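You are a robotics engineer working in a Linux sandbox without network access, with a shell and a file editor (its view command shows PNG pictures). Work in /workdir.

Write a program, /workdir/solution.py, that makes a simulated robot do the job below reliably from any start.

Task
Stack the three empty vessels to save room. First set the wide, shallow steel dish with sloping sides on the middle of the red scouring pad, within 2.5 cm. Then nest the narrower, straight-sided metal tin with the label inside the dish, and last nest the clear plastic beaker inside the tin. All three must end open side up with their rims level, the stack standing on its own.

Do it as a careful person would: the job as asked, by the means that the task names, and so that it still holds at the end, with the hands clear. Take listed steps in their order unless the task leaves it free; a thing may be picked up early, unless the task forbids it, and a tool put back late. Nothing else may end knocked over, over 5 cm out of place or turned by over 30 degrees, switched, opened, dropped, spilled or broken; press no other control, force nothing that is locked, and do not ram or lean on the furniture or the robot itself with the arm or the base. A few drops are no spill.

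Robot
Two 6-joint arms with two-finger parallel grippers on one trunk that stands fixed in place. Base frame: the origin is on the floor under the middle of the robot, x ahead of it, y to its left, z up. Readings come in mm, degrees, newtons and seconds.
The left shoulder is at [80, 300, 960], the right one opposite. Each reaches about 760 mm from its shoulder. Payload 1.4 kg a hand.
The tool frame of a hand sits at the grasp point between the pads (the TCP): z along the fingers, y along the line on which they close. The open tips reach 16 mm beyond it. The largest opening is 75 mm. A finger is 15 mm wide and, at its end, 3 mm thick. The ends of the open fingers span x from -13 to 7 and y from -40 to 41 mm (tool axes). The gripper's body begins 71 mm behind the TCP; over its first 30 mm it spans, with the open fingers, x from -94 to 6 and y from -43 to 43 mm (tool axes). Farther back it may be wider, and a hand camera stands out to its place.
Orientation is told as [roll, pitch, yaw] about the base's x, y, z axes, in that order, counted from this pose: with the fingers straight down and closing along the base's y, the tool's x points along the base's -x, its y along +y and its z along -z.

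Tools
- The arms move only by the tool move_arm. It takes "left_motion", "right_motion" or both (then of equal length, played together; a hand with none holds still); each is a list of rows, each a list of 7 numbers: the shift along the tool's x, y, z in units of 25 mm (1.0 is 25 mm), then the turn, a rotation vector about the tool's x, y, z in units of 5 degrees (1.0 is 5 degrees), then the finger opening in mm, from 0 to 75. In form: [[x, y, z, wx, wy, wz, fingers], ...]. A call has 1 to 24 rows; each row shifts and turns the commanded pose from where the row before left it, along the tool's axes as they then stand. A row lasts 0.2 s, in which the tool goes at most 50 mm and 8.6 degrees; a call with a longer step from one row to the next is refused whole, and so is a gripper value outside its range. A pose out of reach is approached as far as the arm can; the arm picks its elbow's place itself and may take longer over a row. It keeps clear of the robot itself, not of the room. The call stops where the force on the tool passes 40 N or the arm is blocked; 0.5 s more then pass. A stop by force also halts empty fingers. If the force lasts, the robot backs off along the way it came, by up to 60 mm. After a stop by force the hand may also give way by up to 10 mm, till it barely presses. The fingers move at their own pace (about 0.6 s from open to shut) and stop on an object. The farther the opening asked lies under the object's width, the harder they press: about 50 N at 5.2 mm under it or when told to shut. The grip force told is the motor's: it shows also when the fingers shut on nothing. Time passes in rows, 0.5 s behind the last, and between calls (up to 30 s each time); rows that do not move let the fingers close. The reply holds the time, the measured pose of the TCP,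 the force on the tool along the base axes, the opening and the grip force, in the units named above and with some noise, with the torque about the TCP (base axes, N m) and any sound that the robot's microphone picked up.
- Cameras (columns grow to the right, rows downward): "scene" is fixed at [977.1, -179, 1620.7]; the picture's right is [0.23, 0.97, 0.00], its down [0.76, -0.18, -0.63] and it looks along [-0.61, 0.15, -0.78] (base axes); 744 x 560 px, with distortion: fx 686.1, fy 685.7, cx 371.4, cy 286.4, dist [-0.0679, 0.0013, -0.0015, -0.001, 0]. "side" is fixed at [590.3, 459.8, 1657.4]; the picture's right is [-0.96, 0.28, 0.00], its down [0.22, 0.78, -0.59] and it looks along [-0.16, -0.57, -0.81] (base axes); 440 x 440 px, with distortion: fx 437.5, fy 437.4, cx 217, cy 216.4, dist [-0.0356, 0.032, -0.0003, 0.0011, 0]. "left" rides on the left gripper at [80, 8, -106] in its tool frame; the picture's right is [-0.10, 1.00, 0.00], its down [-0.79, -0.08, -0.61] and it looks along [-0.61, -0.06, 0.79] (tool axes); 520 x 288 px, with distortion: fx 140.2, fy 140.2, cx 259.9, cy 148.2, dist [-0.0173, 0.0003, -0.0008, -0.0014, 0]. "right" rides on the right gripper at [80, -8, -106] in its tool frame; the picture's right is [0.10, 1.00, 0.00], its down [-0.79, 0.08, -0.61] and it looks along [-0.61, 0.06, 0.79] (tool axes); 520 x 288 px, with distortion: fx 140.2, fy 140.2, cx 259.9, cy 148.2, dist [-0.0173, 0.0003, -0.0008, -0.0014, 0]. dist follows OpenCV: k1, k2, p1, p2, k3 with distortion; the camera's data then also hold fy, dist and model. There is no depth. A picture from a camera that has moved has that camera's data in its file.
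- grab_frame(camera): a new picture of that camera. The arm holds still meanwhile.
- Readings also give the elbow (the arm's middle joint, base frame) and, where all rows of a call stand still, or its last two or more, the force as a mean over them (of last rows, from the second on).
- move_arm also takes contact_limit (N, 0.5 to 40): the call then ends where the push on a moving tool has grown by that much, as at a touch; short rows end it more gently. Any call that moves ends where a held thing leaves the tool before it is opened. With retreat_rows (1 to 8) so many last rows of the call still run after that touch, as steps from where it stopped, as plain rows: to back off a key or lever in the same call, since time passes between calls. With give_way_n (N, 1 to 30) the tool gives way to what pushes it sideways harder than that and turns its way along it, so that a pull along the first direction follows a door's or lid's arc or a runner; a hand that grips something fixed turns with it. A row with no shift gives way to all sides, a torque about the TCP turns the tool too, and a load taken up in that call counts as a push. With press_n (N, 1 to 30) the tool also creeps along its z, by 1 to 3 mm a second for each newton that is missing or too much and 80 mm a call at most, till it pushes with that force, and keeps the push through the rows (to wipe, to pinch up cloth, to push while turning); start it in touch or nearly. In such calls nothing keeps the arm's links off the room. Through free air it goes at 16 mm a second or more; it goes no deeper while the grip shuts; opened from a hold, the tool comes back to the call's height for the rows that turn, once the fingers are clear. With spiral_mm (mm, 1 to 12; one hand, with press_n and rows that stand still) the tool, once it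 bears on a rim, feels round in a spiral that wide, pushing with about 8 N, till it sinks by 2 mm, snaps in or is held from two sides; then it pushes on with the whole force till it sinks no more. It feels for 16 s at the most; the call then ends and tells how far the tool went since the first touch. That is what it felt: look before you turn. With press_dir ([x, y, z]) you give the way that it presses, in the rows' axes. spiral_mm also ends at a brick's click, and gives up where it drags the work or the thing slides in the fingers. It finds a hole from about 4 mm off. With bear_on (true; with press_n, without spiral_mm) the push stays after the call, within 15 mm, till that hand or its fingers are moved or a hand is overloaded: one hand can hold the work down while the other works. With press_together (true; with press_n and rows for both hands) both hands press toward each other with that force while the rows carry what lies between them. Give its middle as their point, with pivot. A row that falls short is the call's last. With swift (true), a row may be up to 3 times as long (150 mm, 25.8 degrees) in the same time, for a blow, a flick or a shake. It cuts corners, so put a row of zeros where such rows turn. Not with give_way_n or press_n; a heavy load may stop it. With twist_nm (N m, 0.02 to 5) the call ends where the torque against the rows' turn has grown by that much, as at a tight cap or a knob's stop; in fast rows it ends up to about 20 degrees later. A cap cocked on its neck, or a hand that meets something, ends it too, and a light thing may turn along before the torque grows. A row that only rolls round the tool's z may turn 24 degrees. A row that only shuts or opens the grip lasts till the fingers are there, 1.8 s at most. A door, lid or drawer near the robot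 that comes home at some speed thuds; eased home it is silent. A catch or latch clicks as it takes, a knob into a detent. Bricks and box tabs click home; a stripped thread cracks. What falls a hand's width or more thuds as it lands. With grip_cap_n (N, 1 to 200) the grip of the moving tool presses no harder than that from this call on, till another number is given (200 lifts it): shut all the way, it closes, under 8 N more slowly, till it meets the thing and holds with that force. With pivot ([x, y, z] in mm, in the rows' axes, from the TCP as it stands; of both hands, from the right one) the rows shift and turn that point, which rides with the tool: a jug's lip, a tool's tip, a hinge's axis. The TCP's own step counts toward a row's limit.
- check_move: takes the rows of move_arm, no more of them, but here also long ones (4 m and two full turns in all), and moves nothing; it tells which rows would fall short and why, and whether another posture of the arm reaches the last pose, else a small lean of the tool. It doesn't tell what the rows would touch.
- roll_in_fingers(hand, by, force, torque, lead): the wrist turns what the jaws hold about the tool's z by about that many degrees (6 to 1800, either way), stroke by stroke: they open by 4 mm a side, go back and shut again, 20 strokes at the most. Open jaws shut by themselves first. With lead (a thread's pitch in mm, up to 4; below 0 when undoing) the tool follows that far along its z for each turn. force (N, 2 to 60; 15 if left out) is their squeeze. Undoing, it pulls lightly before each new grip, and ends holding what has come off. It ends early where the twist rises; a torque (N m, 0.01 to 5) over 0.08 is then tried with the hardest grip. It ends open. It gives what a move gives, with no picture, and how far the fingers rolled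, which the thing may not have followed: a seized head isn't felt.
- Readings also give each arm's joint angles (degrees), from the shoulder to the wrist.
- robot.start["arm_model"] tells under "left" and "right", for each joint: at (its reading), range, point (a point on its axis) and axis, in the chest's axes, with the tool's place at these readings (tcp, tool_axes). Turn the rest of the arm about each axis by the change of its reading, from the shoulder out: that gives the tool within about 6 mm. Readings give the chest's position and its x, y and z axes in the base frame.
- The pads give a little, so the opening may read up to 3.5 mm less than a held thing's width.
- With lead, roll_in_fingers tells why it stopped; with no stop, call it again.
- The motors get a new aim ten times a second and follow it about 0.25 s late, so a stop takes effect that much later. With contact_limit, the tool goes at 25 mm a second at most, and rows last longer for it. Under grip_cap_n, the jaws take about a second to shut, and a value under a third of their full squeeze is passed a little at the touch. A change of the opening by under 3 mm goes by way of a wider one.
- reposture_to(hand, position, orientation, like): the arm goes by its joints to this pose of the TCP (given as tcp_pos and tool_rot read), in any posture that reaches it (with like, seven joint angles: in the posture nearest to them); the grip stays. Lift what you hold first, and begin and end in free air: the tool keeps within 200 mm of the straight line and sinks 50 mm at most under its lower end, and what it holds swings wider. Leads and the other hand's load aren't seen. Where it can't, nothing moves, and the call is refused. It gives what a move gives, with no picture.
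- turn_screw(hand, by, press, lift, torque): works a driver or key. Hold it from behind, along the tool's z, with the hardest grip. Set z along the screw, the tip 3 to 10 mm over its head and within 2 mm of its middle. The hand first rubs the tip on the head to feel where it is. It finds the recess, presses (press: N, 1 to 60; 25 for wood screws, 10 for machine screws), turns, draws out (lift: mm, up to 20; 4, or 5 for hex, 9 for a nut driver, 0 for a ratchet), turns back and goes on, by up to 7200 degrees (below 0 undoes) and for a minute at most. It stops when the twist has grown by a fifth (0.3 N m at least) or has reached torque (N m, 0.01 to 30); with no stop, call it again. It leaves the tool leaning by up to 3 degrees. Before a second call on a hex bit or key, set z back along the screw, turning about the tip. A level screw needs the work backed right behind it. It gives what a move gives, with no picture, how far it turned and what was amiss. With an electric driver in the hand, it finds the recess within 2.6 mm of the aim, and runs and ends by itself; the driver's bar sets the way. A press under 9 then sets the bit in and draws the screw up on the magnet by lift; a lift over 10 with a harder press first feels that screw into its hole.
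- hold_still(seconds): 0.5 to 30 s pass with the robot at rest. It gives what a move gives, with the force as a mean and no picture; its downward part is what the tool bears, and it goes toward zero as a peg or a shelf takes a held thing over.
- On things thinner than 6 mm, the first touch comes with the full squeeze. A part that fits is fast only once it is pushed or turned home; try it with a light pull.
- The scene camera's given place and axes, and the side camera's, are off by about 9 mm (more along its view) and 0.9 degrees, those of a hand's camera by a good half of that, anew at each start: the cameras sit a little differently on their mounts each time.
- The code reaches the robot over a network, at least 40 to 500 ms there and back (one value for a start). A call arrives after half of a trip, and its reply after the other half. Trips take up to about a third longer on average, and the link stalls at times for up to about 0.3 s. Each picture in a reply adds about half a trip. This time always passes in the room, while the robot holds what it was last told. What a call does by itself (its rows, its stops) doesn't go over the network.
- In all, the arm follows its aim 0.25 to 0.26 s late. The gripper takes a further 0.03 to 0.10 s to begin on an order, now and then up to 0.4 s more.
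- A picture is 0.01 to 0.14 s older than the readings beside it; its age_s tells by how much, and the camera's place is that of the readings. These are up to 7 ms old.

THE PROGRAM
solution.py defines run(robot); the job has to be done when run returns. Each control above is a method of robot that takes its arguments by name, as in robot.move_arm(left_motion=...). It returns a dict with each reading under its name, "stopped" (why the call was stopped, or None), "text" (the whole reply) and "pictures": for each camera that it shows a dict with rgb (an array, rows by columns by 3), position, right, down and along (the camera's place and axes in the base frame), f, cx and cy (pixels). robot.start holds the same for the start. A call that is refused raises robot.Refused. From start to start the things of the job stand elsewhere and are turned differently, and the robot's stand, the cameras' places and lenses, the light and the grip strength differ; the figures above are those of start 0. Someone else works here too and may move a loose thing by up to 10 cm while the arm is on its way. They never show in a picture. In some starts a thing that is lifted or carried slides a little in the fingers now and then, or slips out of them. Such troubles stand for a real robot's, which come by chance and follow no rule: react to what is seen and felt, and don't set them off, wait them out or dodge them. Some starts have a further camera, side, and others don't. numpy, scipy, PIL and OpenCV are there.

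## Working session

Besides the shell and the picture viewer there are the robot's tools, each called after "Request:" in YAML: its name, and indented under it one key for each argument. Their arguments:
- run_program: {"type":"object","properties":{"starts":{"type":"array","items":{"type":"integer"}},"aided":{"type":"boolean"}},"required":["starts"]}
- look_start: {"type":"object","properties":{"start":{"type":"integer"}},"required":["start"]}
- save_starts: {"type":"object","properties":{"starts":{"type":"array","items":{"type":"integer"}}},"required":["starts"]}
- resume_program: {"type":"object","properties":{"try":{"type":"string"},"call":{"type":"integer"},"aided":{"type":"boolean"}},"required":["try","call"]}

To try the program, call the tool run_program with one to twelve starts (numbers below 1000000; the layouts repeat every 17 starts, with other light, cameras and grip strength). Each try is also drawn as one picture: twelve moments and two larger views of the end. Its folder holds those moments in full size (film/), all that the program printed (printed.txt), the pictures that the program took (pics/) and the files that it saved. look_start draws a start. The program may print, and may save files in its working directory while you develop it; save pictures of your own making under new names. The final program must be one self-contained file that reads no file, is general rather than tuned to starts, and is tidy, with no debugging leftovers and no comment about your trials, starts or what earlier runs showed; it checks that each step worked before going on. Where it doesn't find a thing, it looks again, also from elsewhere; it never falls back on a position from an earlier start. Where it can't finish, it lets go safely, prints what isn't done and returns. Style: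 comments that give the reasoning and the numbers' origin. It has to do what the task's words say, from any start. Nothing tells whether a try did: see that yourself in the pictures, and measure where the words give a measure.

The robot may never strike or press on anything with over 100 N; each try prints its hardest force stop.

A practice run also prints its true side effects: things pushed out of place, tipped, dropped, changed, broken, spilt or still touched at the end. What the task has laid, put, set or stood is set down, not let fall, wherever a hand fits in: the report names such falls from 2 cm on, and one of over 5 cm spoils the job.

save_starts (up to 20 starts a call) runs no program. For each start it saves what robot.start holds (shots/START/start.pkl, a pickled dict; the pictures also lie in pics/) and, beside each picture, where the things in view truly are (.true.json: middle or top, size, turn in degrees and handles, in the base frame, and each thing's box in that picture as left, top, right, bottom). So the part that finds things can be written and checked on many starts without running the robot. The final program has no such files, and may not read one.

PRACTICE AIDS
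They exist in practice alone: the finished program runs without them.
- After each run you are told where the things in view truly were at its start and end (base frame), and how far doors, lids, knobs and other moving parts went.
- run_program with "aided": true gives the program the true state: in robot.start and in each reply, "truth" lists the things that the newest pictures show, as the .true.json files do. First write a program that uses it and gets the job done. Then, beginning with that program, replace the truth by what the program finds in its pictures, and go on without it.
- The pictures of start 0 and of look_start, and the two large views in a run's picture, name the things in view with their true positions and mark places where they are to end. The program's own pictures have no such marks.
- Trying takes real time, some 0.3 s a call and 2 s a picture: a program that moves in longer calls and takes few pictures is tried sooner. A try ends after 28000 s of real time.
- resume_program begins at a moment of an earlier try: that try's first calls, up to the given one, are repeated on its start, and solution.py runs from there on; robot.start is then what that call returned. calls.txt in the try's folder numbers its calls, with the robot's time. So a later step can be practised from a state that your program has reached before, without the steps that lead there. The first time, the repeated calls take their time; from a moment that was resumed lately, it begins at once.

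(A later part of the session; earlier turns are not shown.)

Request:
run_program:
  starts: [4012,4013,4014,4015,4016,4017,4018,4019,4020]

```text
start 4012: the program ran to its end; ended at 241 s after 106 calls; force stops 0; side effects: none; picture: runs/023_start4012/film.png
truly, at the start (base frame, mm): weighing dish middle [501.0, -82.0, 820.0], turned 2.0 degrees; scouring pad middle [564.0, 78.0, 805.0], turned -170.0 degrees; scrap tin middle [558.0, -290.0, 828.0], turned -41.0 degrees; degreaser beaker middle [570.0, 225.0, 843.0], turned -91.0 degrees; nail brush middle [639.0, 370.0, 817.0], turned -90.0 degrees; jaws drawer middle [652.0, 235.0, 687.0], slid to 0.0 (shut 0.0, open 420.0); green start button middle [736.0, -385.0, 850.0], slid to -0.0 (shut 0.0, open 4.0); black stop button middle [736.0, -435.0, 850.0], slid to -0.0 (shut 0.0, open 4.0); blue count clear button middle [736.0, -485.0, 850.0], slid to -0.0 (shut 0.0, open 4.0); cell light switch middle [732.0, -556.0, 852.0], turned to 90.0 degrees (shut 0.0, open 90.0); collets drawer middle [652.0, 235.0, 557.0], slid to 0.0 (shut 0.0, open 420.0); console emergency stop middle [719.0, -600.0, 935.0], slid to 0.0 (shut 0.0, open 8.0)
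truly, at the end (base frame, mm): weighing dish middle [563.0, 78.0, 829.0], turned 12.0 degrees; scouring pad middle [564.0, 78.0, 804.0], turned -170.0 degrees; scrap tin middle [563.0, 78.0, 853.0], turned -20.0 degrees; degreaser beaker middle [565.0, 80.0, 872.0], turned -116.0 degrees; nail brush middle [639.0, 370.0, 817.0], turned -90.0 degrees; green start button middle [736.0, -385.0, 850.0], slid to -0.0 (shut 0.0, open 4.0); black stop button middle [736.0, -435.0, 850.0], slid to -0.0 (shut 0.0, open 4.0)
truly, parts that move: jaws drawer slides from 0 (shut) to 420 (open) mm: 0 at the start, 0 to 0 on the way, 0 at the end; green start button slides from 0 (shut) to 4 (open) mm: -0 at the start, -0 to -0 on the way, -0 at the end; black stop button slides from 0 (shut) to 4 (open) mm: -0 at the start, -0 to -0 on the way, -0 at the end; blue count clear button slides from 0 (shut) to 4 (open) mm: -0 at the start, -0 to -0 on the way, -0 at the end; cell light switch turns from 0 (shut) to 90 (open) degrees: 90 at the start, 90 to 90 on the way, 90 at the end; collets drawer slides from 0 (shut) to 420 (open) mm: 0 at the start, 0 to 0 on the way, 0 at the end; console emergency stop slides from 0 (shut) to 8 (open) mm: 0 at the start, 0 to 0 on the way, 0 at the end; narrow cupboard door turns from 0 (shut) to 100 (open) degrees: 0 at the start, 0 to 0 on the way, 0 at the end
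The left hand takes the dish to the pad.
The right hand takes the tin to the dish.
The left hand takes the beaker to the tin.
The three vessels are stacked on the pad.

start 4013: the program ran to its end; ended at 213 s after 101 calls; force stops 0; side effects: none; picture: runs/023_start4013/film.png
truly, at the start (base frame, mm): weighing dish middle [543.0, -193.0, 820.0], turned 171.0 degrees; scouring pad middle [682.0, -31.0, 805.0], turned 149.0 degrees; scrap tin middle [655.0, -461.0, 828.0], turned -10.0 degrees; degreaser beaker middle [537.0, 63.0, 843.0], turned 148.0 degrees; nail brush middle [625.0, 228.0, 817.0], turned -90.0 degrees; jaws drawer middle [702.0, 235.0, 687.0], slid to 0.0 (shut 0.0, open 420.0); green start button middle [786.0, -385.0, 850.0], slid to -0.0 (shut 0.0, open 4.0); black stop button middle [786.0, -435.0, 850.0], slid to -0.0 (shut 0.0, open 4.0); blue count clear button middle [786.0, -485.0, 850.0], slid to -0.0 (shut 0.0, open 4.0)
truly, at the end (base frame, mm): weighing dish middle [677.0, -26.0, 829.0], turned 156.0 degrees; scouring pad middle [682.0, -31.0, 804.0], turned 149.0 degrees; scrap tin middle [678.0, -26.0, 853.0], turned -2.0 degrees; degreaser beaker middle [685.0, -26.0, 872.0], turned 138.0 degrees; nail brush middle [625.0, 228.0, 817.0], turned -90.0 degrees
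truly, parts that move: jaws drawer slides from 0 (shut) to 420 (open) mm: 0 at the start, 0 to 0 on the way, 0 at the end; green start button slides from 0 (shut) to 4 (open) mm: -0 at the start, -0 to -0 on the way, -0 at the end; black stop button slides from 0 (shut) to 4 (open) mm: -0 at the start, -0 to -0 on the way, -0 at the end; blue count clear button slides from 0 (shut) to 4 (open) mm: -0 at the start, -0 to -0 on the way, -0 at the end; cell light switch turns from 0 (shut) to 90 (open) degrees: 90 at the start, 90 to 90 on the way, 90 at the end; console emergency stop slides from 0 (shut) to 8 (open) mm: 0 at the start, 0 to 0 on the way, 0 at the end; main switch turns from 0 (shut) to 90 (open) degrees: 90 at the start, 90 to 90 on the way, 90 at the end; narrow cupboard door turns from 0 (shut) to 100 (open) degrees: 0 at the start, 0 to 0 on the way, 0 at the end
The right hand takes the dish to the pad.
The right hand takes the tin to the dish.
The right hand takes the beaker to the tin.
The three vessels are stacked on the pad.

start 4014: the program ran to its end; ended at 231 s after 106 calls; force stops 0; side effects: none; picture: runs/023_start4014/film.png
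truly, at the start (base frame, mm): weighing dish middle [522.0, -25.0, 820.0], turned -122.0 degrees; scouring pad middle [505.0, 179.0, 805.0], turned 82.0 degrees; scrap tin middle [649.0, -228.0, 828.0], turned 80.0 degrees; degreaser beaker middle [556.0, 330.0, 843.0], turned -178.0 degrees; nail brush middle [575.0, 440.0, 817.0], turned -90.0 degrees; jaws drawer middle [652.0, 185.0, 687.0], slid to 0.0 (shut 0.0, open 420.0); green start button middle [736.0, -435.0, 850.0], slid to -0.0 (shut 0.0, open 4.0); black stop button middle [736.0, -485.0, 850.0], slid to -0.0 (shut 0.0, open 4.0); blue count clear button middle [736.0, -535.0, 850.0], slid to -0.0 (shut 0.0, open 4.0); collets drawer middle [652.0, 185.0, 557.0], slid to 0.0 (shut 0.0, open 420.0)
truly, at the end (base frame, mm): weighing dish middle [505.0, 179.0, 829.0], turned -98.0 degrees; scouring pad middle [505.0, 179.0, 804.0], turned 82.0 degrees; scrap tin middle [504.0, 179.0, 853.0], turned 128.0 degrees; degreaser beaker middle [507.0, 177.0, 872.0], turned 163.0 degrees; nail brush middle [575.0, 440.0, 817.0], turned -90.0 degrees
truly, parts that move: jaws drawer slides from 0 (shut) to 420 (open) mm: 0 at the start, 0 to 0 on the way, 0 at the end; green start button slides from 0 (shut) to 4 (open) mm: -0 at the start, -0 to -0 on the way, -0 at the end; black stop button slides from 0 (shut) to 4 (open) mm: -0 at the start, -0 to -0 on the way, -0 at the end; blue count clear button slides from 0 (shut) to 4 (open) mm: -0 at the start, -0 to -0 on the way, -0 at the end; collets drawer slides from 0 (shut) to 420 (open) mm: 0 at the start, 0 to 0 on the way, 0 at the end; cell light switch turns from 0 (shut) to 90 (open) degrees: 90 at the start, 90 to 90 on the way, 90 at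 the end
The left hand takes the dish to the pad.
The right hand takes the tin to the dish.
The left hand takes the beaker to the tin.
The three vessels are stacked on the pad.

start 4015: the program ran to its end; ended at 296 s after 131 calls; force stops 0; side effects: none; picture: runs/023_start4015/film.png
truly, at the start (base frame, mm): weighing dish middle [529.0, -94.0, 820.0], turned -177.0 degrees; scouring pad middle [616.0, 60.0, 805.0], turned 12.0 degrees; scrap tin middle [584.0, -332.0, 828.0], turned -6.0 degrees; degreaser beaker middle [546.0, 177.0, 843.0], turned -29.0 degrees; nail brush middle [575.0, 338.0, 817.0], turned -90.0 degrees; jaws drawer middle [652.0, 285.0, 687.0], slid to 0.0 (shut 0.0, open 420.0); green start button middle [736.0, -335.0, 850.0], slid to -0.0 (shut 0.0, open 4.0); black stop button middle [736.0, -385.0, 850.0], slid to -0.0 (shut 0.0, open 4.0); blue count clear button middle [736.0, -435.0, 850.0], slid to -0.0 (shut 0.0, open 4.0); cell light switch middle [732.0, -506.0, 852.0], turned to 90.0 degrees (shut 0.0, open 90.0); console emergency stop middle [719.0, -550.0, 935.0], slid to 0.0 (shut 0.0, open 8.0); collets drawer middle [652.0, 285.0, 557.0], slid to 0.0 (shut 0.0, open 420.0); main switch middle [732.0, -581.0, 852.0], turned to 90.0 degrees (shut 0.0, open 90.0)
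truly, at the end (base frame, mm): weighing dish middle [616.0, 62.0, 829.0], turned -165.0 degrees; scouring pad middle [617.0, 60.0, 804.0], turned 12.0 degrees; scrap tin middle [616.0, 61.0, 853.0], turned 66.0 degrees; degreaser beaker middle [626.0, 55.0, 871.0], turned -38.0 degrees; nail brush middle [575.0, 338.0, 817.0], turned -90.0 degrees; black stop button middle [736.0, -385.0, 850.0], slid to -0.0 (shut 0.0, open 4.0); green start button middle [736.0, -335.0, 850.0], slid to -0.0 (shut 0.0, open 4.0); console emergency stop middle [719.0, -550.0, 935.0], slid to 0.0 (shut 0.0, open 8.0); blue count clear button middle [736.0, -435.0, 850.0], slid to -0.0 (shut 0.0, open 4.0); jaws drawer middle [652.0, 285.0, 687.0], slid to 0.0 (shut 0.0, open 420.0); cell light switch middle [732.0, -506.0, 852.0], turned to 90.0 degrees (shut 0.0, open 90.0)
truly, parts that move: jaws drawer slides from 0 (shut) to 420 (open) mm: 0 at the start, 0 to 0 on the way, 0 at the end; green start button slides from 0 (shut) to 4 (open) mm: -0 at the start, -0 to -0 on the way, -0 at the end; black stop button slides from 0 (shut) to 4 (open) mm: -0 at the start, -0 to -0 on the way, -0 at the end; blue count clear button slides from 0 (shut) to 4 (open) mm: -0 at the start, -0 to -0 on the way, -0 at the end; cell light switch turns from 0 (shut) to 90 (open) degrees: 90 at the start, 90 to 90 on the way, 90 at the end; console emergency stop slides from 0 (shut) to 8 (open) mm: 0 at the start, 0 to 0 on the way, 0 at the end; collets drawer slides from 0 (shut) to 420 (open) mm: 0 at the start, 0 to 0 on the way, 0 at the end; main switch turns from 0 (shut) to 90 (open) degrees: 90 at the start, 90 to 90 on the way, 90 at the end
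The left hand takes the dish to the pad.
The right hand takes the tin to the dish.
Trouble: the right hand does not get the tin to its place.
The right hand takes the tin to the dish.
The left hand takes the beaker to the tin.
The three vessels are stacked on the pad.

start 4016: the program ran to its end; ended at 227 s after 104 calls; force stops 0; side effects: none; picture: runs/023_start4016/film.png
truly, at the start (base frame, mm): weighing dish middle [667.0, -269.0, 820.0], turned -26.0 degrees; scouring pad middle [584.0, -75.0, 805.0], turned -22.0 degrees; scrap tin middle [675.0, -446.0, 828.0], turned -98.0 degrees; degreaser beaker middle [559.0, 90.0, 843.0], turned -178.0 degrees; nail brush middle [625.0, 183.0, 817.0], turned -90.0 degrees; jaws drawer middle [702.0, 235.0, 687.0], slid to 0.0 (shut 0.0, open 420.0); green start button middle [786.0, -385.0, 850.0], slid to -0.0 (shut 0.0, open 4.0); black stop button middle [786.0, -435.0, 850.0], slid to -0.0 (shut 0.0, open 4.0); blue count clear button middle [786.0, -485.0, 850.0], slid to -0.0 (shut 0.0, open 4.0)
truly, at the end (base frame, mm): weighing dish middle [585.0, -73.0, 829.0], turned 2.0 degrees; scouring pad middle [584.0, -75.0, 804.0], turned -22.0 degrees; scrap tin middle [586.0, -73.0, 853.0], turned -51.0 degrees; degreaser beaker middle [593.0, -69.0, 871.0], turned 167.0 degrees; nail brush middle [625.0, 183.0, 817.0], turned -90.0 degrees
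truly, parts that move: jaws drawer slides from 0 (shut) to 420 (open) mm: 0 at the start, 0 to 0 on the way, 0 at the end; green start button slides from 0 (shut) to 4 (open) mm: -0 at the start, -0 to -0 on the way, -0 at the end; black stop button slides from 0 (shut) to 4 (open) mm: -0 at the start, -0 to -0 on the way, -0 at the end; blue count clear button slides from 0 (shut) to 4 (open) mm: -0 at the start, -0 to -0 on the way, -0 at the end; cell light switch turns from 0 (shut) to 90 (open) degrees: 90 at the start, 90 to 90 on the way, 90 at the end; console emergency stop slides from 0 (shut) to 8 (open) mm: 0 at the start, 0 to 0 on the way, 0 at the end; main switch turns from 0 (shut) to 90 (open) degrees: 90 at the start, 90 to 90 on the way, 90 at the end; narrow cupboard door turns from 0 (shut) to 100 (open) degrees: 0 at the start, 0 to 0 on the way, 0 at the end
The right hand takes the dish to the pad.
The right hand takes the tin to the dish.
The right hand takes the beaker to the tin.
The three vessels are stacked on the pad.

start 4017: the program ran to its end; ended at 275 s after 129 calls; force stops 0; side effects: none; picture: runs/023_start4017/film.png
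truly, at the start (base frame, mm): weighing dish middle [602.0, -21.0, 820.0], turned -80.0 degrees; scouring pad middle [589.0, 195.0, 805.0], turned 96.0 degrees; scrap tin middle [553.0, -205.0, 828.0], turned -150.0 degrees; degreaser beaker middle [710.0, 464.0, 843.0], turned 142.0 degrees; nail brush middle [625.0, 490.0, 817.0], turned -90.0 degrees; jaws drawer middle [702.0, 235.0, 687.0], slid to 0.0 (shut 0.0, open 420.0); green start button middle [786.0, -385.0, 850.0], slid to -0.0 (shut 0.0, open 4.0); black stop button middle [786.0, -435.0, 850.0], slid to -0.0 (shut 0.0, open 4.0); blue count clear button middle [786.0, -485.0, 850.0], slid to -0.0 (shut 0.0, open 4.0)
truly, at the end (base frame, mm): weighing dish middle [590.0, 196.0, 829.0], turned -67.0 degrees; scouring pad middle [589.0, 195.0, 804.0], turned 96.0 degrees; scrap tin middle [590.0, 197.0, 853.0], turned -116.0 degrees; degreaser beaker middle [594.0, 195.0, 872.0], turned 107.0 degrees; nail brush middle [625.0, 490.0, 817.0], turned -90.0 degrees
truly, parts that move: jaws drawer slides from 0 (shut) to 420 (open) mm: 0 at the start, 0 to 0 on the way, 0 at the end; green start button slides from 0 (shut) to 4 (open) mm: -0 at the start, -0 to -0 on the way, -0 at the end; black stop button slides from 0 (shut) to 4 (open) mm: -0 at the start, -0 to -0 on the way, -0 at the end; blue count clear button slides from 0 (shut) to 4 (open) mm: -0 at the start, -0 to -0 on the way, -0 at the end; collets drawer slides from 0 (shut) to 420 (open) mm: 0 at the start, 0 to 0 on the way, 0 at the end; narrow cupboard door turns from 0 (shut) to 100 (open) degrees: 0 at the start, 0 to 0 on the way, 0 at the end
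The left hand takes the dish to the pad.
The right hand takes the tin aside.
The left hand takes the tin to the dish.
The left hand takes the beaker to the tin.
The three vessels are stacked on the pad.

start 4018: the program ran to its end; ended at 214 s after 104 calls; force stops 0; side effects: none; picture: runs/023_start4018/film.png
truly, at the start (base frame, mm): weighing dish middle [648.0, -365.0, 820.0], turned 55.0 degrees; scouring pad middle [632.0, -132.0, 805.0], turned 108.0 degrees; scrap tin middle [500.0, -505.0, 828.0], turned 164.0 degrees; degreaser beaker middle [501.0, -11.0, 843.0], turned 111.0 degrees; nail brush middle [575.0, 129.0, 817.0], turned -90.0 degrees; jaws drawer middle [652.0, 185.0, 687.0], slid to 0.0 (shut 0.0, open 420.0); green start button middle [736.0, -435.0, 850.0], slid to -0.0 (shut 0.0, open 4.0); black stop button middle [736.0, -485.0, 850.0], slid to -0.0 (shut 0.0, open 4.0); blue count clear button middle [736.0, -535.0, 850.0], slid to -0.0 (shut 0.0, open 4.0); collets drawer middle [652.0, 185.0, 557.0], slid to 0.0 (shut 0.0, open 420.0)
truly, at the end (base frame, mm): weighing dish middle [633.0, -131.0, 829.0], turned 85.0 degrees; scouring pad middle [633.0, -132.0, 804.0], turned 108.0 degrees; scrap tin middle [633.0, -131.0, 853.0], turned -147.0 degrees; degreaser beaker middle [638.0, -132.0, 872.0], turned 93.0 degrees; nail brush middle [575.0, 129.0, 817.0], turned -90.0 degrees; green start button middle [736.0, -435.0, 850.0], slid to -0.0 (shut 0.0, open 4.0); black stop button middle [736.0, -485.0, 850.0], slid to -0.0 (shut 0.0, open 4.0)
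truly, parts that move: jaws drawer slides from 0 (shut) to 420 (open) mm: 0 at the start, 0 to 0 on the way, 0 at the end; green start button slides from 0 (shut) to 4 (open) mm: -0 at the start, -0 to -0 on the way, -0 at the end; black stop button slides from 0 (shut) to 4 (open) mm: -0 at the start, -0 to -0 on the way, -0 at the end; blue count clear button slides from 0 (shut) to 4 (open) mm: -0 at the start, -0 to -0 on the way, -0 at the end; collets drawer slides from 0 (shut) to 420 (open) mm: 0 at the start, 0 to 0 on the way, 0 at the end; cell light switch turns from 0 (shut) to 90 (open) degrees: 90 at the start, 90 to 90 on the way, 90 at the end; console emergency stop slides from 0 (shut) to 8 (open) mm: 0 at the start, 0 to 0 on the way, 0 at the end; main switch turns from 0 (shut) to 90 (open) degrees: 90 at the start, 90 to 90 on the way, 90 at the end
The right hand takes the dish to the pad.
The right hand takes the tin to the dish.
The right hand takes the beaker to the tin.
The three vessels are stacked on the pad.

start 4019: the program ran to its end; ended at 225 s after 102 calls; force stops 0; side effects: none; picture: runs/023_start4019/film.png
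truly, at the start (base frame, mm): weighing dish middle [574.0, -141.0, 820.0], turned 45.0 degrees; scouring pad middle [551.0, 84.0, 805.0], turned 45.0 degrees; scrap tin middle [553.0, -304.0, 828.0], turned 7.0 degrees; degreaser beaker middle [647.0, 226.0, 843.0], turned 161.0 degrees; nail brush middle [575.0, 338.0, 817.0], turned -90.0 degrees; jaws drawer middle [652.0, 285.0, 687.0], slid to 0.0 (shut 0.0, open 420.0); green start button middle [736.0, -335.0, 850.0], slid to -0.0 (shut 0.0, open 4.0); black stop button middle [736.0, -385.0, 850.0], slid to -0.0 (shut 0.0, open 4.0); blue count clear button middle [736.0, -435.0, 850.0], slid to -0.0 (shut 0.0, open 4.0); cell light switch middle [732.0, -506.0, 852.0], turned to 90.0 degrees (shut 0.0, open 90.0); console emergency stop middle [719.0, -550.0, 935.0], slid to 0.0 (shut 0.0, open 8.0); collets drawer middle [652.0, 285.0, 557.0], slid to 0.0 (shut 0.0, open 420.0); main switch middle [732.0, -581.0, 852.0], turned to 90.0 degrees (shut 0.0, open 90.0)
truly, at the end (base frame, mm): weighing dish middle [550.0, 86.0, 829.0], turned 69.0 degrees; scouring pad middle [551.0, 84.0, 804.0], turned 45.0 degrees; scrap tin middle [549.0, 86.0, 853.0], turned 52.0 degrees; degreaser beaker middle [553.0, 82.0, 872.0], turned 144.0 degrees; nail brush middle [575.0, 338.0, 817.0], turned -90.0 degrees; green start button middle [736.0, -335.0, 850.0], slid to -0.0 (shut 0.0, open 4.0); black stop button middle [736.0, -385.0, 850.0], slid to -0.0 (shut 0.0, open 4.0); blue count clear button middle [736.0, -435.0, 850.0], slid to -0.0 (shut 0.0, open 4.0); console emergency stop middle [719.0, -550.0, 935.0], slid to 0.0 (shut 0.0, open 8.0); jaws drawer middle [652.0, 285.0, 687.0], slid to 0.0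 (shut 0.0, open 420.0)
truly, parts that move: jaws drawer slides from 0 (shut) to 420 (open) mm: 0 at the start, 0 to 0 on the way, 0 at the end; green start button slides from 0 (shut) to 4 (open) mm: -0 at the start, -0 to -0 on the way, -0 at the end; black stop button slides from 0 (shut) to 4 (open) mm: -0 at the start, -0 to -0 on the way, -0 at the end; blue count clear button slides from 0 (shut) to 4 (open) mm: -0 at the start, -0 to -0 on the way, -0 at the end; cell light switch turns from 0 (shut) to 90 (open) degrees: 90 at the start, 90 to 90 on the way, 90 at the end; console emergency stop slides from 0 (shut) to 8 (open) mm: 0 at the start, 0 to 0 on the way, 0 at the end; collets drawer slides from 0 (shut) to 420 (open) mm: 0 at the start, 0 to 0 on the way, 0 at the end; main switch turns from 0 (shut) to 90 (open) degrees: 90 at the start, 90 to 90 on the way, 90 at the end
The right hand takes the dish to the pad.
The right hand takes the tin to the dish.
The left hand takes the beaker to the tin.
The three vessels are stacked on the pad.

start 4020: the program ran to its end; ended at 285 s after 131 calls; force stops 0; side effects: none; picture: runs/023_start4020/film.png
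truly, at the start (base frame, mm): weighing dish middle [550.0, -80.0, 820.0], turned 170.0 degrees; scouring pad middle [571.0, 74.0, 805.0], turned -19.0 degrees; scrap tin middle [440.0, -281.0, 828.0], turned 74.0 degrees; degreaser beaker middle [551.0, 254.0, 843.0], turned 18.0 degrees; nail brush middle [570.0, 370.0, 817.0], turned -90.0 degrees; jaws drawer middle [602.0, 235.0, 687.0], slid to 0.0 (shut 0.0, open 420.0); green start button middle [686.0, -385.0, 850.0], slid to -0.0 (shut 0.0, open 4.0); black stop button middle [686.0, -435.0, 850.0], slid to -0.0 (shut 0.0, open 4.0); blue count clear button middle [686.0, -485.0, 850.0], slid to -0.0 (shut 0.0, open 4.0); cell light switch middle [682.0, -556.0, 852.0], turned to 90.0 degrees (shut 0.0, open 90.0); collets drawer middle [602.0, 235.0, 557.0], slid to 0.0 (shut 0.0, open 420.0); console emergency stop middle [669.0, -600.0, 935.0], slid to 0.0 (shut 0.0, open 8.0); main switch middle [682.0, -631.0, 852.0], turned to 90.0 degrees (shut 0.0, open 90.0)
truly, at the end (base frame, mm): weighing dish middle [570.0, 71.0, 829.0], turned 180.0 degrees; scouring pad middle [572.0, 74.0, 804.0], turned -19.0 degrees; scrap tin middle [570.0, 71.0, 853.0], turned 100.0 degrees; degreaser beaker middle [576.0, 68.0, 872.0], turned -2.0 degrees; nail brush middle [570.0, 370.0, 817.0], turned -90.0 degrees; green start button middle [686.0, -385.0, 850.0], slid to -0.0 (shut 0.0, open 4.0); black stop button middle [686.0, -435.0, 850.0], slid to -0.0 (shut 0.0, open 4.0); blue count clear button middle [686.0, -485.0, 850.0], slid to -0.0 (shut 0.0, open 4.0); console emergency stop middle [669.0, -600.0, 935.0], slid to 0.0 (shut 0.0, open 8.0); cell light switch middle [682.0, -556.0, 852.0],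 turned to 90.0 degrees (shut 0.0, open 90.0); jaws drawer middle [602.0, 235.0, 687.0], slid to 0.0 (shut 0.0, open 420.0)
truly, parts that move: jaws drawer slides from 0 (shut) to 420 (open) mm: 0 at the start, 0 to 0 on the way, 0 at the end; green start button slides from 0 (shut) to 4 (open) mm: -0 at the start, -0 to -0 on the way, -0 at the end; black stop button slides from 0 (shut) to 4 (open) mm: -0 at the start, -0 to -0 on the way, -0 at the end; blue count clear button slides from 0 (shut) to 4 (open) mm: -0 at the start, -0 to -0 on the way, -0 at the end; cell light switch turns from 0 (shut) to 90 (open) degrees: 90 at the start, 90 to 90 on the way, 90 at the end; collets drawer slides from 0 (shut) to 420 (open) mm: 0 at the start, 0 to 0 on the way, 0 at the end; console emergency stop slides from 0 (shut) to 8 (open) mm: 0 at the start, 0 to 0 on the way, 0 at the end; main switch turns from 0 (shut) to 90 (open) degrees: 90 at the start, 90 to 90 on the way, 90 at the end
The left hand takes the dish to the pad.
The right hand takes the tin to the dish.
Trouble: the right arm was stopped in row 13 (right hand): the held thing left the tool; the commanded pose is now the measured one.
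The left hand takes the tin to the dish.
The left hand takes the beaker to the tin.
The three vessels are stacked on the pad.
```

View /workdir/runs/023_start4015/film.png

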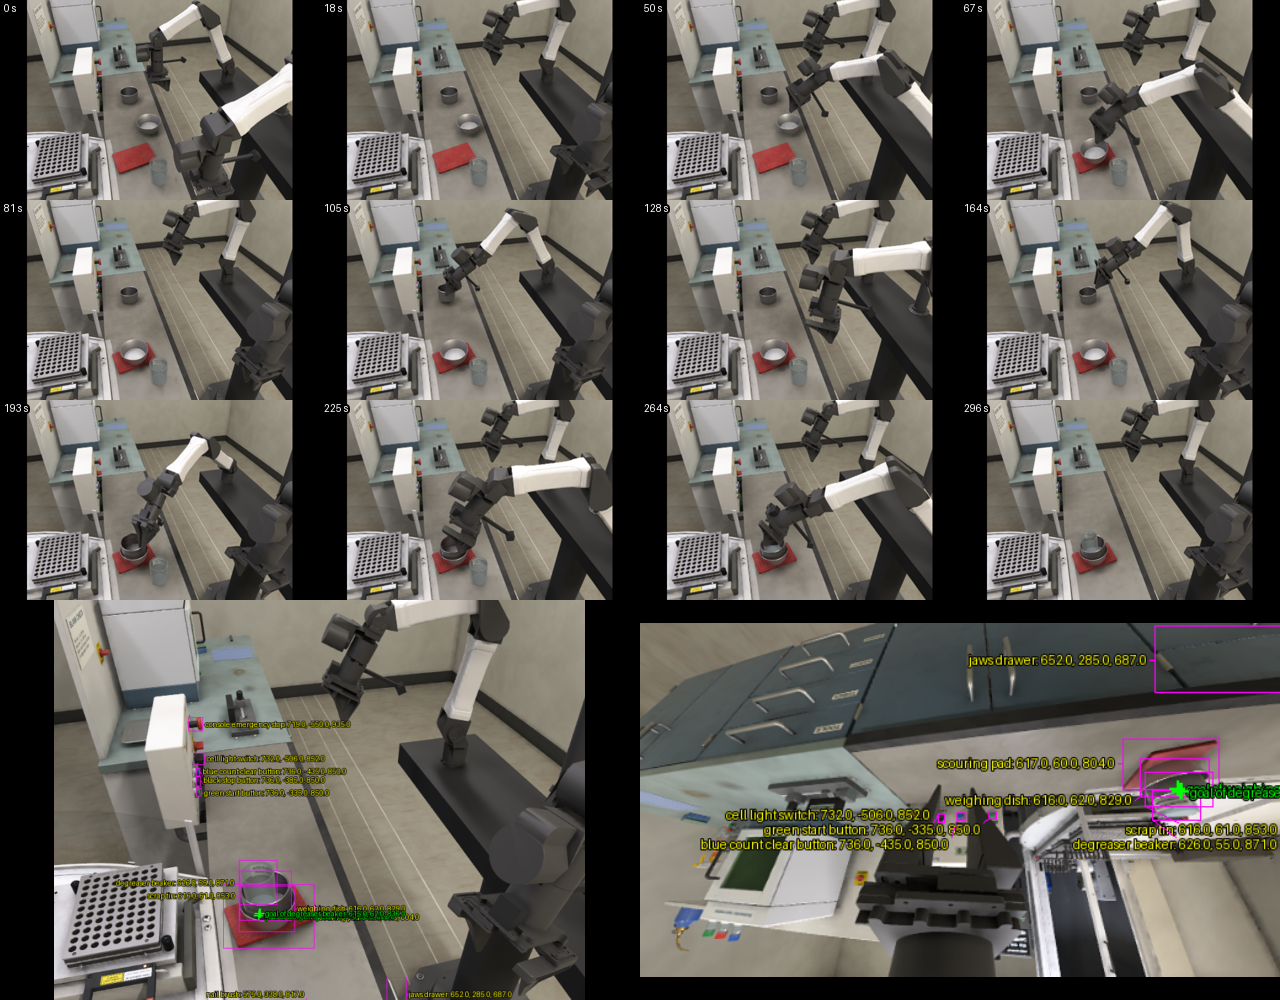

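View /workdir/runs/023_start4020/film.png

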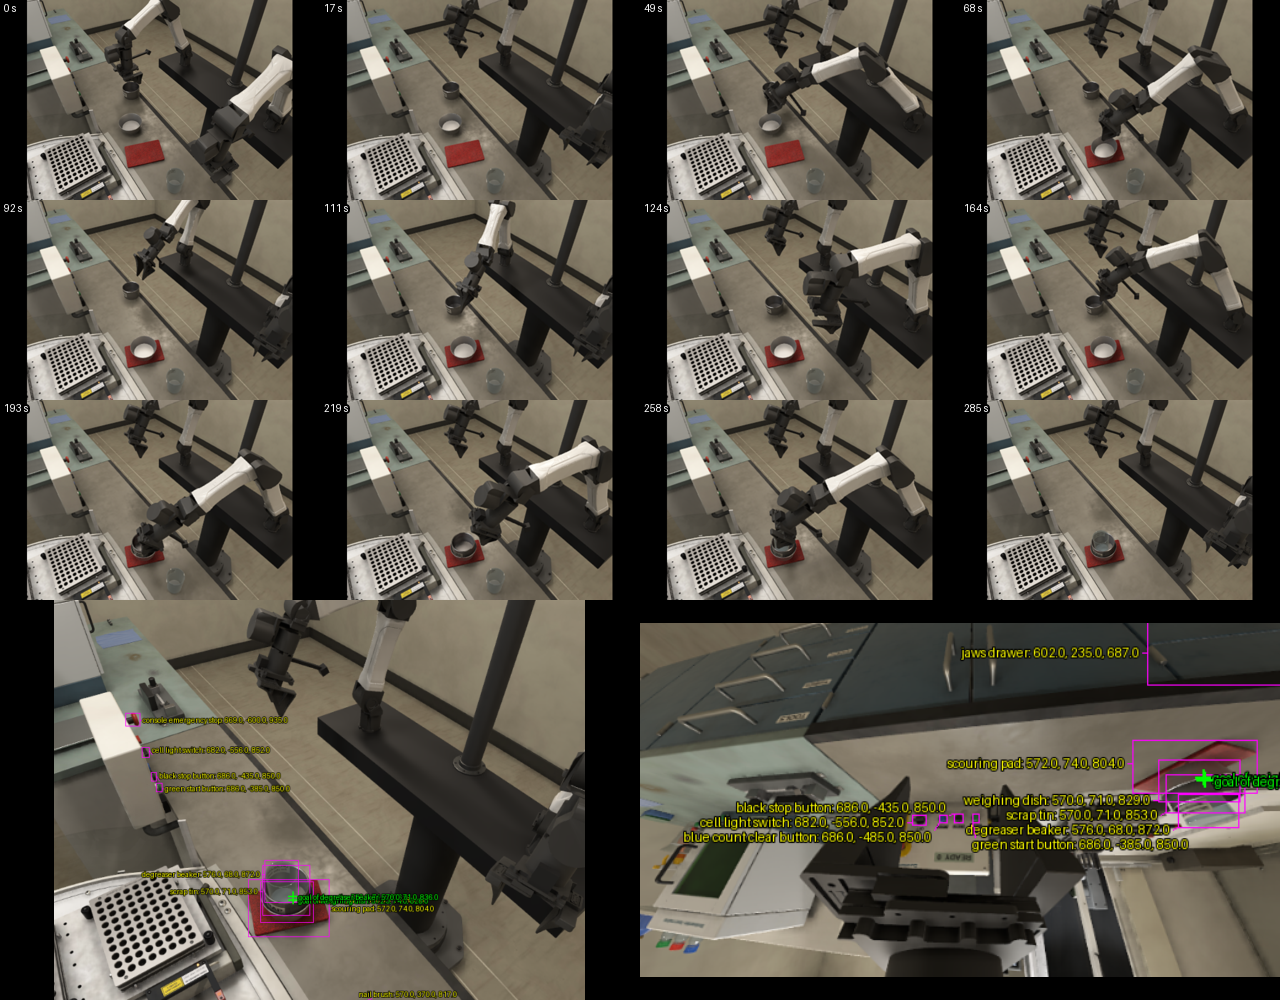

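```bash
cd /workdir && cat src/e_map.py src/f_plan.py; ls runs/023_start4015/pics/*.png | xargs -n1 basename | tr '\n' ' '
```

```text
# -------------------------------------------------------------------- the map
# The map is a dict from the models to their poses.

# Clutter fits an outline with a score of up to about this.
CHANCE = 0.3


def without(things, *models):
    return {model: pose for model, pose in things.items() if model not in models}


def overlap(a, pose_a, b, pose_b):
    """Whether two vessels are nearer than they can stand side by side."""
    return apart(pose_a, pose_b) < a.foot + b.foot


def standing(vessel, position, things):
    """The pose of a vessel that stands at a position, on the counter or on the pad."""
    on_pad = PAD in things and PAD.covers(carry(inv(things[PAD]), position))
    return shift(position[0], position[1], COUNTER + on_pad * PAD.height + vessel.height)


def seat(vessel, support, things):
    """The pose of a vessel that rests in the middle of its support."""
    if support is PAD:
        return standing(vessel, origin(things[PAD]), things)
    rise = NEST.rise if vessel is TIN else vessel.height - support.height + 4  # the tin's bottom is 4 thick
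    return shift(*origin(things[support]) + rise * UP)


def find_pad(view, things):
    """The pad's pose and the view set right by it, or None. It is found by colour and made exact by its edges."""
    rough = view.spot(PAD, things)
    if rough is None:
        return None
    # A camera's place is least sure along its view (by up to 45 mm); the pad's size in the picture tells it.
    ray = unit(origin(rough) - origin(view.pose))
    offsets = np.concatenate([disc(9) + way * ray for way in range(-45, 46, 15)])
    exact, score = view.find(PAD, rough, offsets, (10, 10, 10, 0.5, 0.5, 4), things)
    if score < CHANCE:
        return rough, view
    back = shift(*ray * (rough[2, 3] - exact[2, 3]) / ray[2])
    return back @ levelled(exact), view.moved(back @ view.pose)


def confirm(views, vessel, guess, others):
    """Fit an upright vessel near a guess in each view; gives its mean pose and the evidence for it.

    `views` pairs each view with how far its things may lie off the map.
    """
    evidence, weights, places = 0.0, [], []
    for view, slack in views:
        pose, score = view.find(vessel, guess, disc(slack), (10, 10, slack / 8, 4, 4, 0.1), others)
        evidence += max(score - CHANCE, 0)
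        weights.append(max(score - CHANCE, 1e-6) / slack ** 4)
        places.append(origin(pose)[:2])
    return shift(*np.average(places, 0, weights), guess[2, 3]), evidence


def likely_places(views, vessel, things):
    """The three places where a vessel standing on the counter best explains all views."""
    support = np.zeros(AREA.shape[:2], np.float32)
    for view, slack in views:
        scores = view.scan(vessel, shift(0, 0, COUNTER + vessel.height), AREA, {})[..., 0].astype(np.float32)
        support += np.maximum(cv2.dilate(scores, np.ones((2 * (slack // 6) + 1,) * 2)) - CHANCE, 0)
    support = cv2.GaussianBlur(support, (0, 0), 1.0)
    for other, pose in things.items():
        if other in VESSELS:
            support[norm((AREA[:, :, 0] - origin(pose))[..., :2], axis=-1) < vessel.foot + other.foot - 10] = -1
    places = []
    for _ in range(3):
        places.append(AREA.reshape(-1, 3)[support.argmax()])
        support[norm(AREA[:, :, 0] - places[-1], axis=-1) < 30] = -1
    return [standing(vessel, place, things) for place in places]


def find_vessels(views, things, believed, vessels=VESSELS):
    """The map with the vessels added, and the evidence for them.

    The widest comes first, since the others may stand in it.
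    """
    if not vessels:
        return things, 0.0
    vessel = vessels[0]
    wider = {other: pose for other, pose in things.items() if other in VESSELS}
    places = [*likely_places(views, vessel, things), seat(vessel, PAD, things)]
    if vessel in believed:
        places.append(standing(vessel, origin(believed[vessel]), things))
    guesses = [place for k, place in enumerate(places) if all(apart(place, pose) > 50 for pose in wider.values())
               and all(apart(place, earlier) > 6 for earlier in places[:k])]
    guesses += [seat(vessel, other, things) for other in wider
                if not any(x.radius < other.radius and apart(wider[x], wider[other]) < 25 for x in wider)]
    found = []
    for guess in guesses:
        pose, evidence = confirm(views, vessel, guess, things)
        if vessel is DISH:  # a tin in it would hide half of it
            nest, with_tin = confirm(views, NEST, shift(0, 0, NEST.rise) @ guess, things)
            if with_tin > evidence:
                pose, evidence = shift(0, 0, -NEST.rise) @ nest, with_tin
        # Where a vessel was last seen or put, less evidence will do.
        found.append((pose, evidence + 0.1 * (vessel in believed and gap(pose, believed[vessel])[0] < 20)))
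    found.sort(key=lambda x: -x[1])
    # Dish and tin look alike from afar; so a close second is followed up, and the sum decides.
    options = found[:1] + [x for x in found if apart(x[0], found[0][0]) > 50 and x[1] > 0.6 * found[0][1]][:1]
    maps = []
    for pose, evidence in options:
        if evidence > 0.15:
            full, more = find_vessels(views, {**things, vessel: pose}, believed, vessels[1:])
            maps.append((full, evidence + more))
    return max(maps, key=lambda x: x[1]) if maps else find_vessels(views, things, believed, vessels[1:])


# ------------------------------------------------------------------- planning

# The soft joints sag by up to 10 mm on the way, and the map is about as far off.
HEADROOM = 25.0


@dataclass(frozen=True)
class Grip:
    """A way to hold a vessel.

    Dish and tin are wider than the fingers open, so their wall is pinched, on
    the left (side 1) or right (-1); the beaker is taken whole (side 0).
    """
    vessel: Vessel
    side: int
    pitch: float

    @property
    def opening(self):
        return 40.0 if self.side else 75.0

    @property
    def tool(self):
        """The hand's pose in the vessel's frame, at heading 0."""
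        vessel = self.vessel
        # The tips end 20 to 25 under the rim; nested, tin and beaker stand 30 above the next rim.
        depth = 5.0 if self.side else 9.0
        slope = (vessel.radius - vessel.foot) / vessel.height
        # Flat fingers lie over the wall mostly behind their pads, so they reach a little further.
        ahead = max(self.pitch - 40, 0) / 5 * abs(self.side)
        return (shift(ahead, self.side * (vessel.lip - 1 - slope * depth), -depth)
                @ attitude(0, self.pitch, -self.side * np.degrees(np.arctan(slope))))


def grips(vessel):
    """A raised hand reaches further, but its camera comes nearer to the counter."""
    if vessel is BEAKER:
        return [Grip(vessel, 0, pitch) for pitch in range(30, 71, 5)]
    return [Grip(vessel, side, pitch) for side in (1, -1) for pitch in range(30, 61, 5)]


def hand_parts(pose, opening):
    """Balls that enclose fingers, body, motor, camera and its bracket: middles and radii."""
    half = opening / 2
    balls = np.array([[0, half + 2, 7, 10], [-8, half + 4, -20, 15], [-14, half + 8, -50, 21],
                      [-20, 20, -88, 28], [-68, 20, -88, 28], [-44, 0, -135, 45], [83, 5, -118, 21], [45, 5, -130, 22]])
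    balls = np.r_[balls, balls * [1, -1, 1, 1]]
    return carry(pose, balls[:, :3]), balls[:, 3]


def gaps(middles, radii, things):
    """For each ball and thing, how far the ball is beside the thing and how far above it."""
    tops = np.array([origin(pose) for pose in things.values()]).reshape(-1, 3)
    beside = norm(middles[:, None, :2] - tops[:, :2], axis=-1) - radii[:, None] - [model.radius for model in things]
    return beside, (middles[:, 2] - radii)[:, None] - tops[:, 2]


def stance(arm, tool, opening, place, rise, things):
    """The best heading for a hand at a vessel's place: (cost, the vessel's pose turned to it).

    `tool` is the hand's pose in the vessel's frame; it has to be able to lift by `rise`.
    """
    others = {model: pose for model, pose in things.items() if model is PAD or apart(pose, place) > 25}
    # Switches stand behind the counter. Room is sure only up to x = 660, and as far as the vessels stand.
    back = max([660] + [pose[0, 3] + model.radius for model, pose in things.items() if model in VESSELS])
    best = np.inf, None
    for swing in range(-30, 31, 10):
        turned = place @ spin(0, 0, arm.heading(place) + swing)
        turned = place @ spin(0, 0, arm.heading(turned @ tool) + swing)
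        stretch = max(arm.stretch(shift(0, 0, up) @ turned @ tool) for up in (0, rise))
        middles, radii = hand_parts(turned @ tool, opening)
        room = min(np.maximum(*gaps(middles, radii, others)).min(initial=99), (middles[:, 2] - radii).min() - COUNTER)
        if stretch < arm.FULL_STRETCH and room > 3:
            cost = (0.1 * abs(swing) + 0.02 * max(stretch - 465, 0) ** 2 + 0.06 * max(25 - room, 0) ** 2
                    + max((middles[:, 0] + radii).max() - back, 0))
            best = min(best, (cost, turned), key=lambda x: x[0])
    return best


def rise_over(vessel, goal, things):
    """How far above its goal a vessel hangs with its bottom 12 mm over all that lies there."""
    tops = [pose[2, 3] for model, pose in things.items() if model is not vessel and apart(pose, goal) < model.radius]
    return max([COUNTER, *tops]) + 12 + vessel.height - goal[2, 3]


def best_grip(arms, vessel, goal, things):
    """The best way to bring a vessel to a goal with one hand: (cost, arm, grip)."""
    best = np.inf, None, None
    for arm, grip in itertools.product(arms, grips(vessel)):
        # At a pitch of 40 degrees the hand's camera has the best view of load and target.
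        cost = 0.3 * abs(grip.pitch - 40)
        for place in (things[vessel], goal):
            if cost < best[0]:
                cost += stance(arm, grip.tool, grip.opening, place, rise_over(vessel, place, things), things)[0]
        best = min(best, (cost, arm, grip), key=lambda x: x[0])
    return best


def free_places(vessel, things, footholds):
    """Poses to stand a vessel on the counter, 30 mm clear of all other things.

    The counter's edges are not mapped, but it lies between any two places where things have stood.
    """
    spots = {tuple((a + share * (b - a))[:2] // 15 * 15 + 7.5)
             for a, b in itertools.combinations(footholds, 2) for share in np.linspace(0, 1, 9)}
    places = [shift(x, y, COUNTER + vessel.height) for x, y in sorted(spots)]
    return [place for place in places
            if all(apart(place, pose) > vessel.radius + model.radius + 30 for model, pose in without(things, vessel).items())]


def route(arm, goal, things):
    """Poses on a straight way to a goal, raised where the hand or its load needs it, the goal included.

    The way is kept low, so that a vessel that slips out lands on its bottom.
    """
    count = int(gap(arm.pose, goal)[0] / 15 + gap(arm.pose, goal)[1] / 5) + 2
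    poses = [between(arm.pose, goal, share) for share in np.linspace(0, 1, count)]
    lifts = []
    for pose in poses:
        middles, radii = hand_parts(pose, arm.opening)
        if arm.load:
            # The load counts as a ball as wide as it is, whose lowest point is its bottom.
            bottom = carry(pose @ arm.held, -arm.load.height * UP)
            middles, radii = np.r_[middles, [bottom + arm.load.radius * UP]], np.r_[radii, arm.load.radius]
        beside, above = gaps(middles, radii, without(things, arm.load))
        lowest = min(above[beside < 20].min(initial=99), (middles[:, 2] - radii).min() - COUNTER)
        # An empty hand may not have been registered yet, and then reads up to 25 mm too high.
        lifts.append(max(HEADROOM + (0 if arm.load else 20) - lowest, 0))
    ramps = [max(lift - apart(pose, other) for lift, other in zip(lifts, poses)) for pose in poses]
    return [shift(0, 0, ramp) @ pose for ramp, pose in zip(ramps, poses)]


000_left.png 000_right.png 000_scene.png 000_side.png 005_left.png 006_left.png 010_right.png 011_right.png 014_side.png 015_scene.png 018_left.png 021_left.png 027_left.png 030_left.png 034_left.png 043_side.png 044_scene.png 047_right.png 049_right.png 056_right.png 072_left.png 073_left.png 077_right.png 078_right.png 080_side.png 081_scene.png 084_right.png 086_right.png 092_right.png 094_right.png 099_right.png 103_right.png 116_side.png 117_scene.png 120_left.png 123_left.png 125_left.png 131_left.png 133_left.png 138_left.png 140_left.png 153_side.png 154_scene.png 156_left.png 
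```

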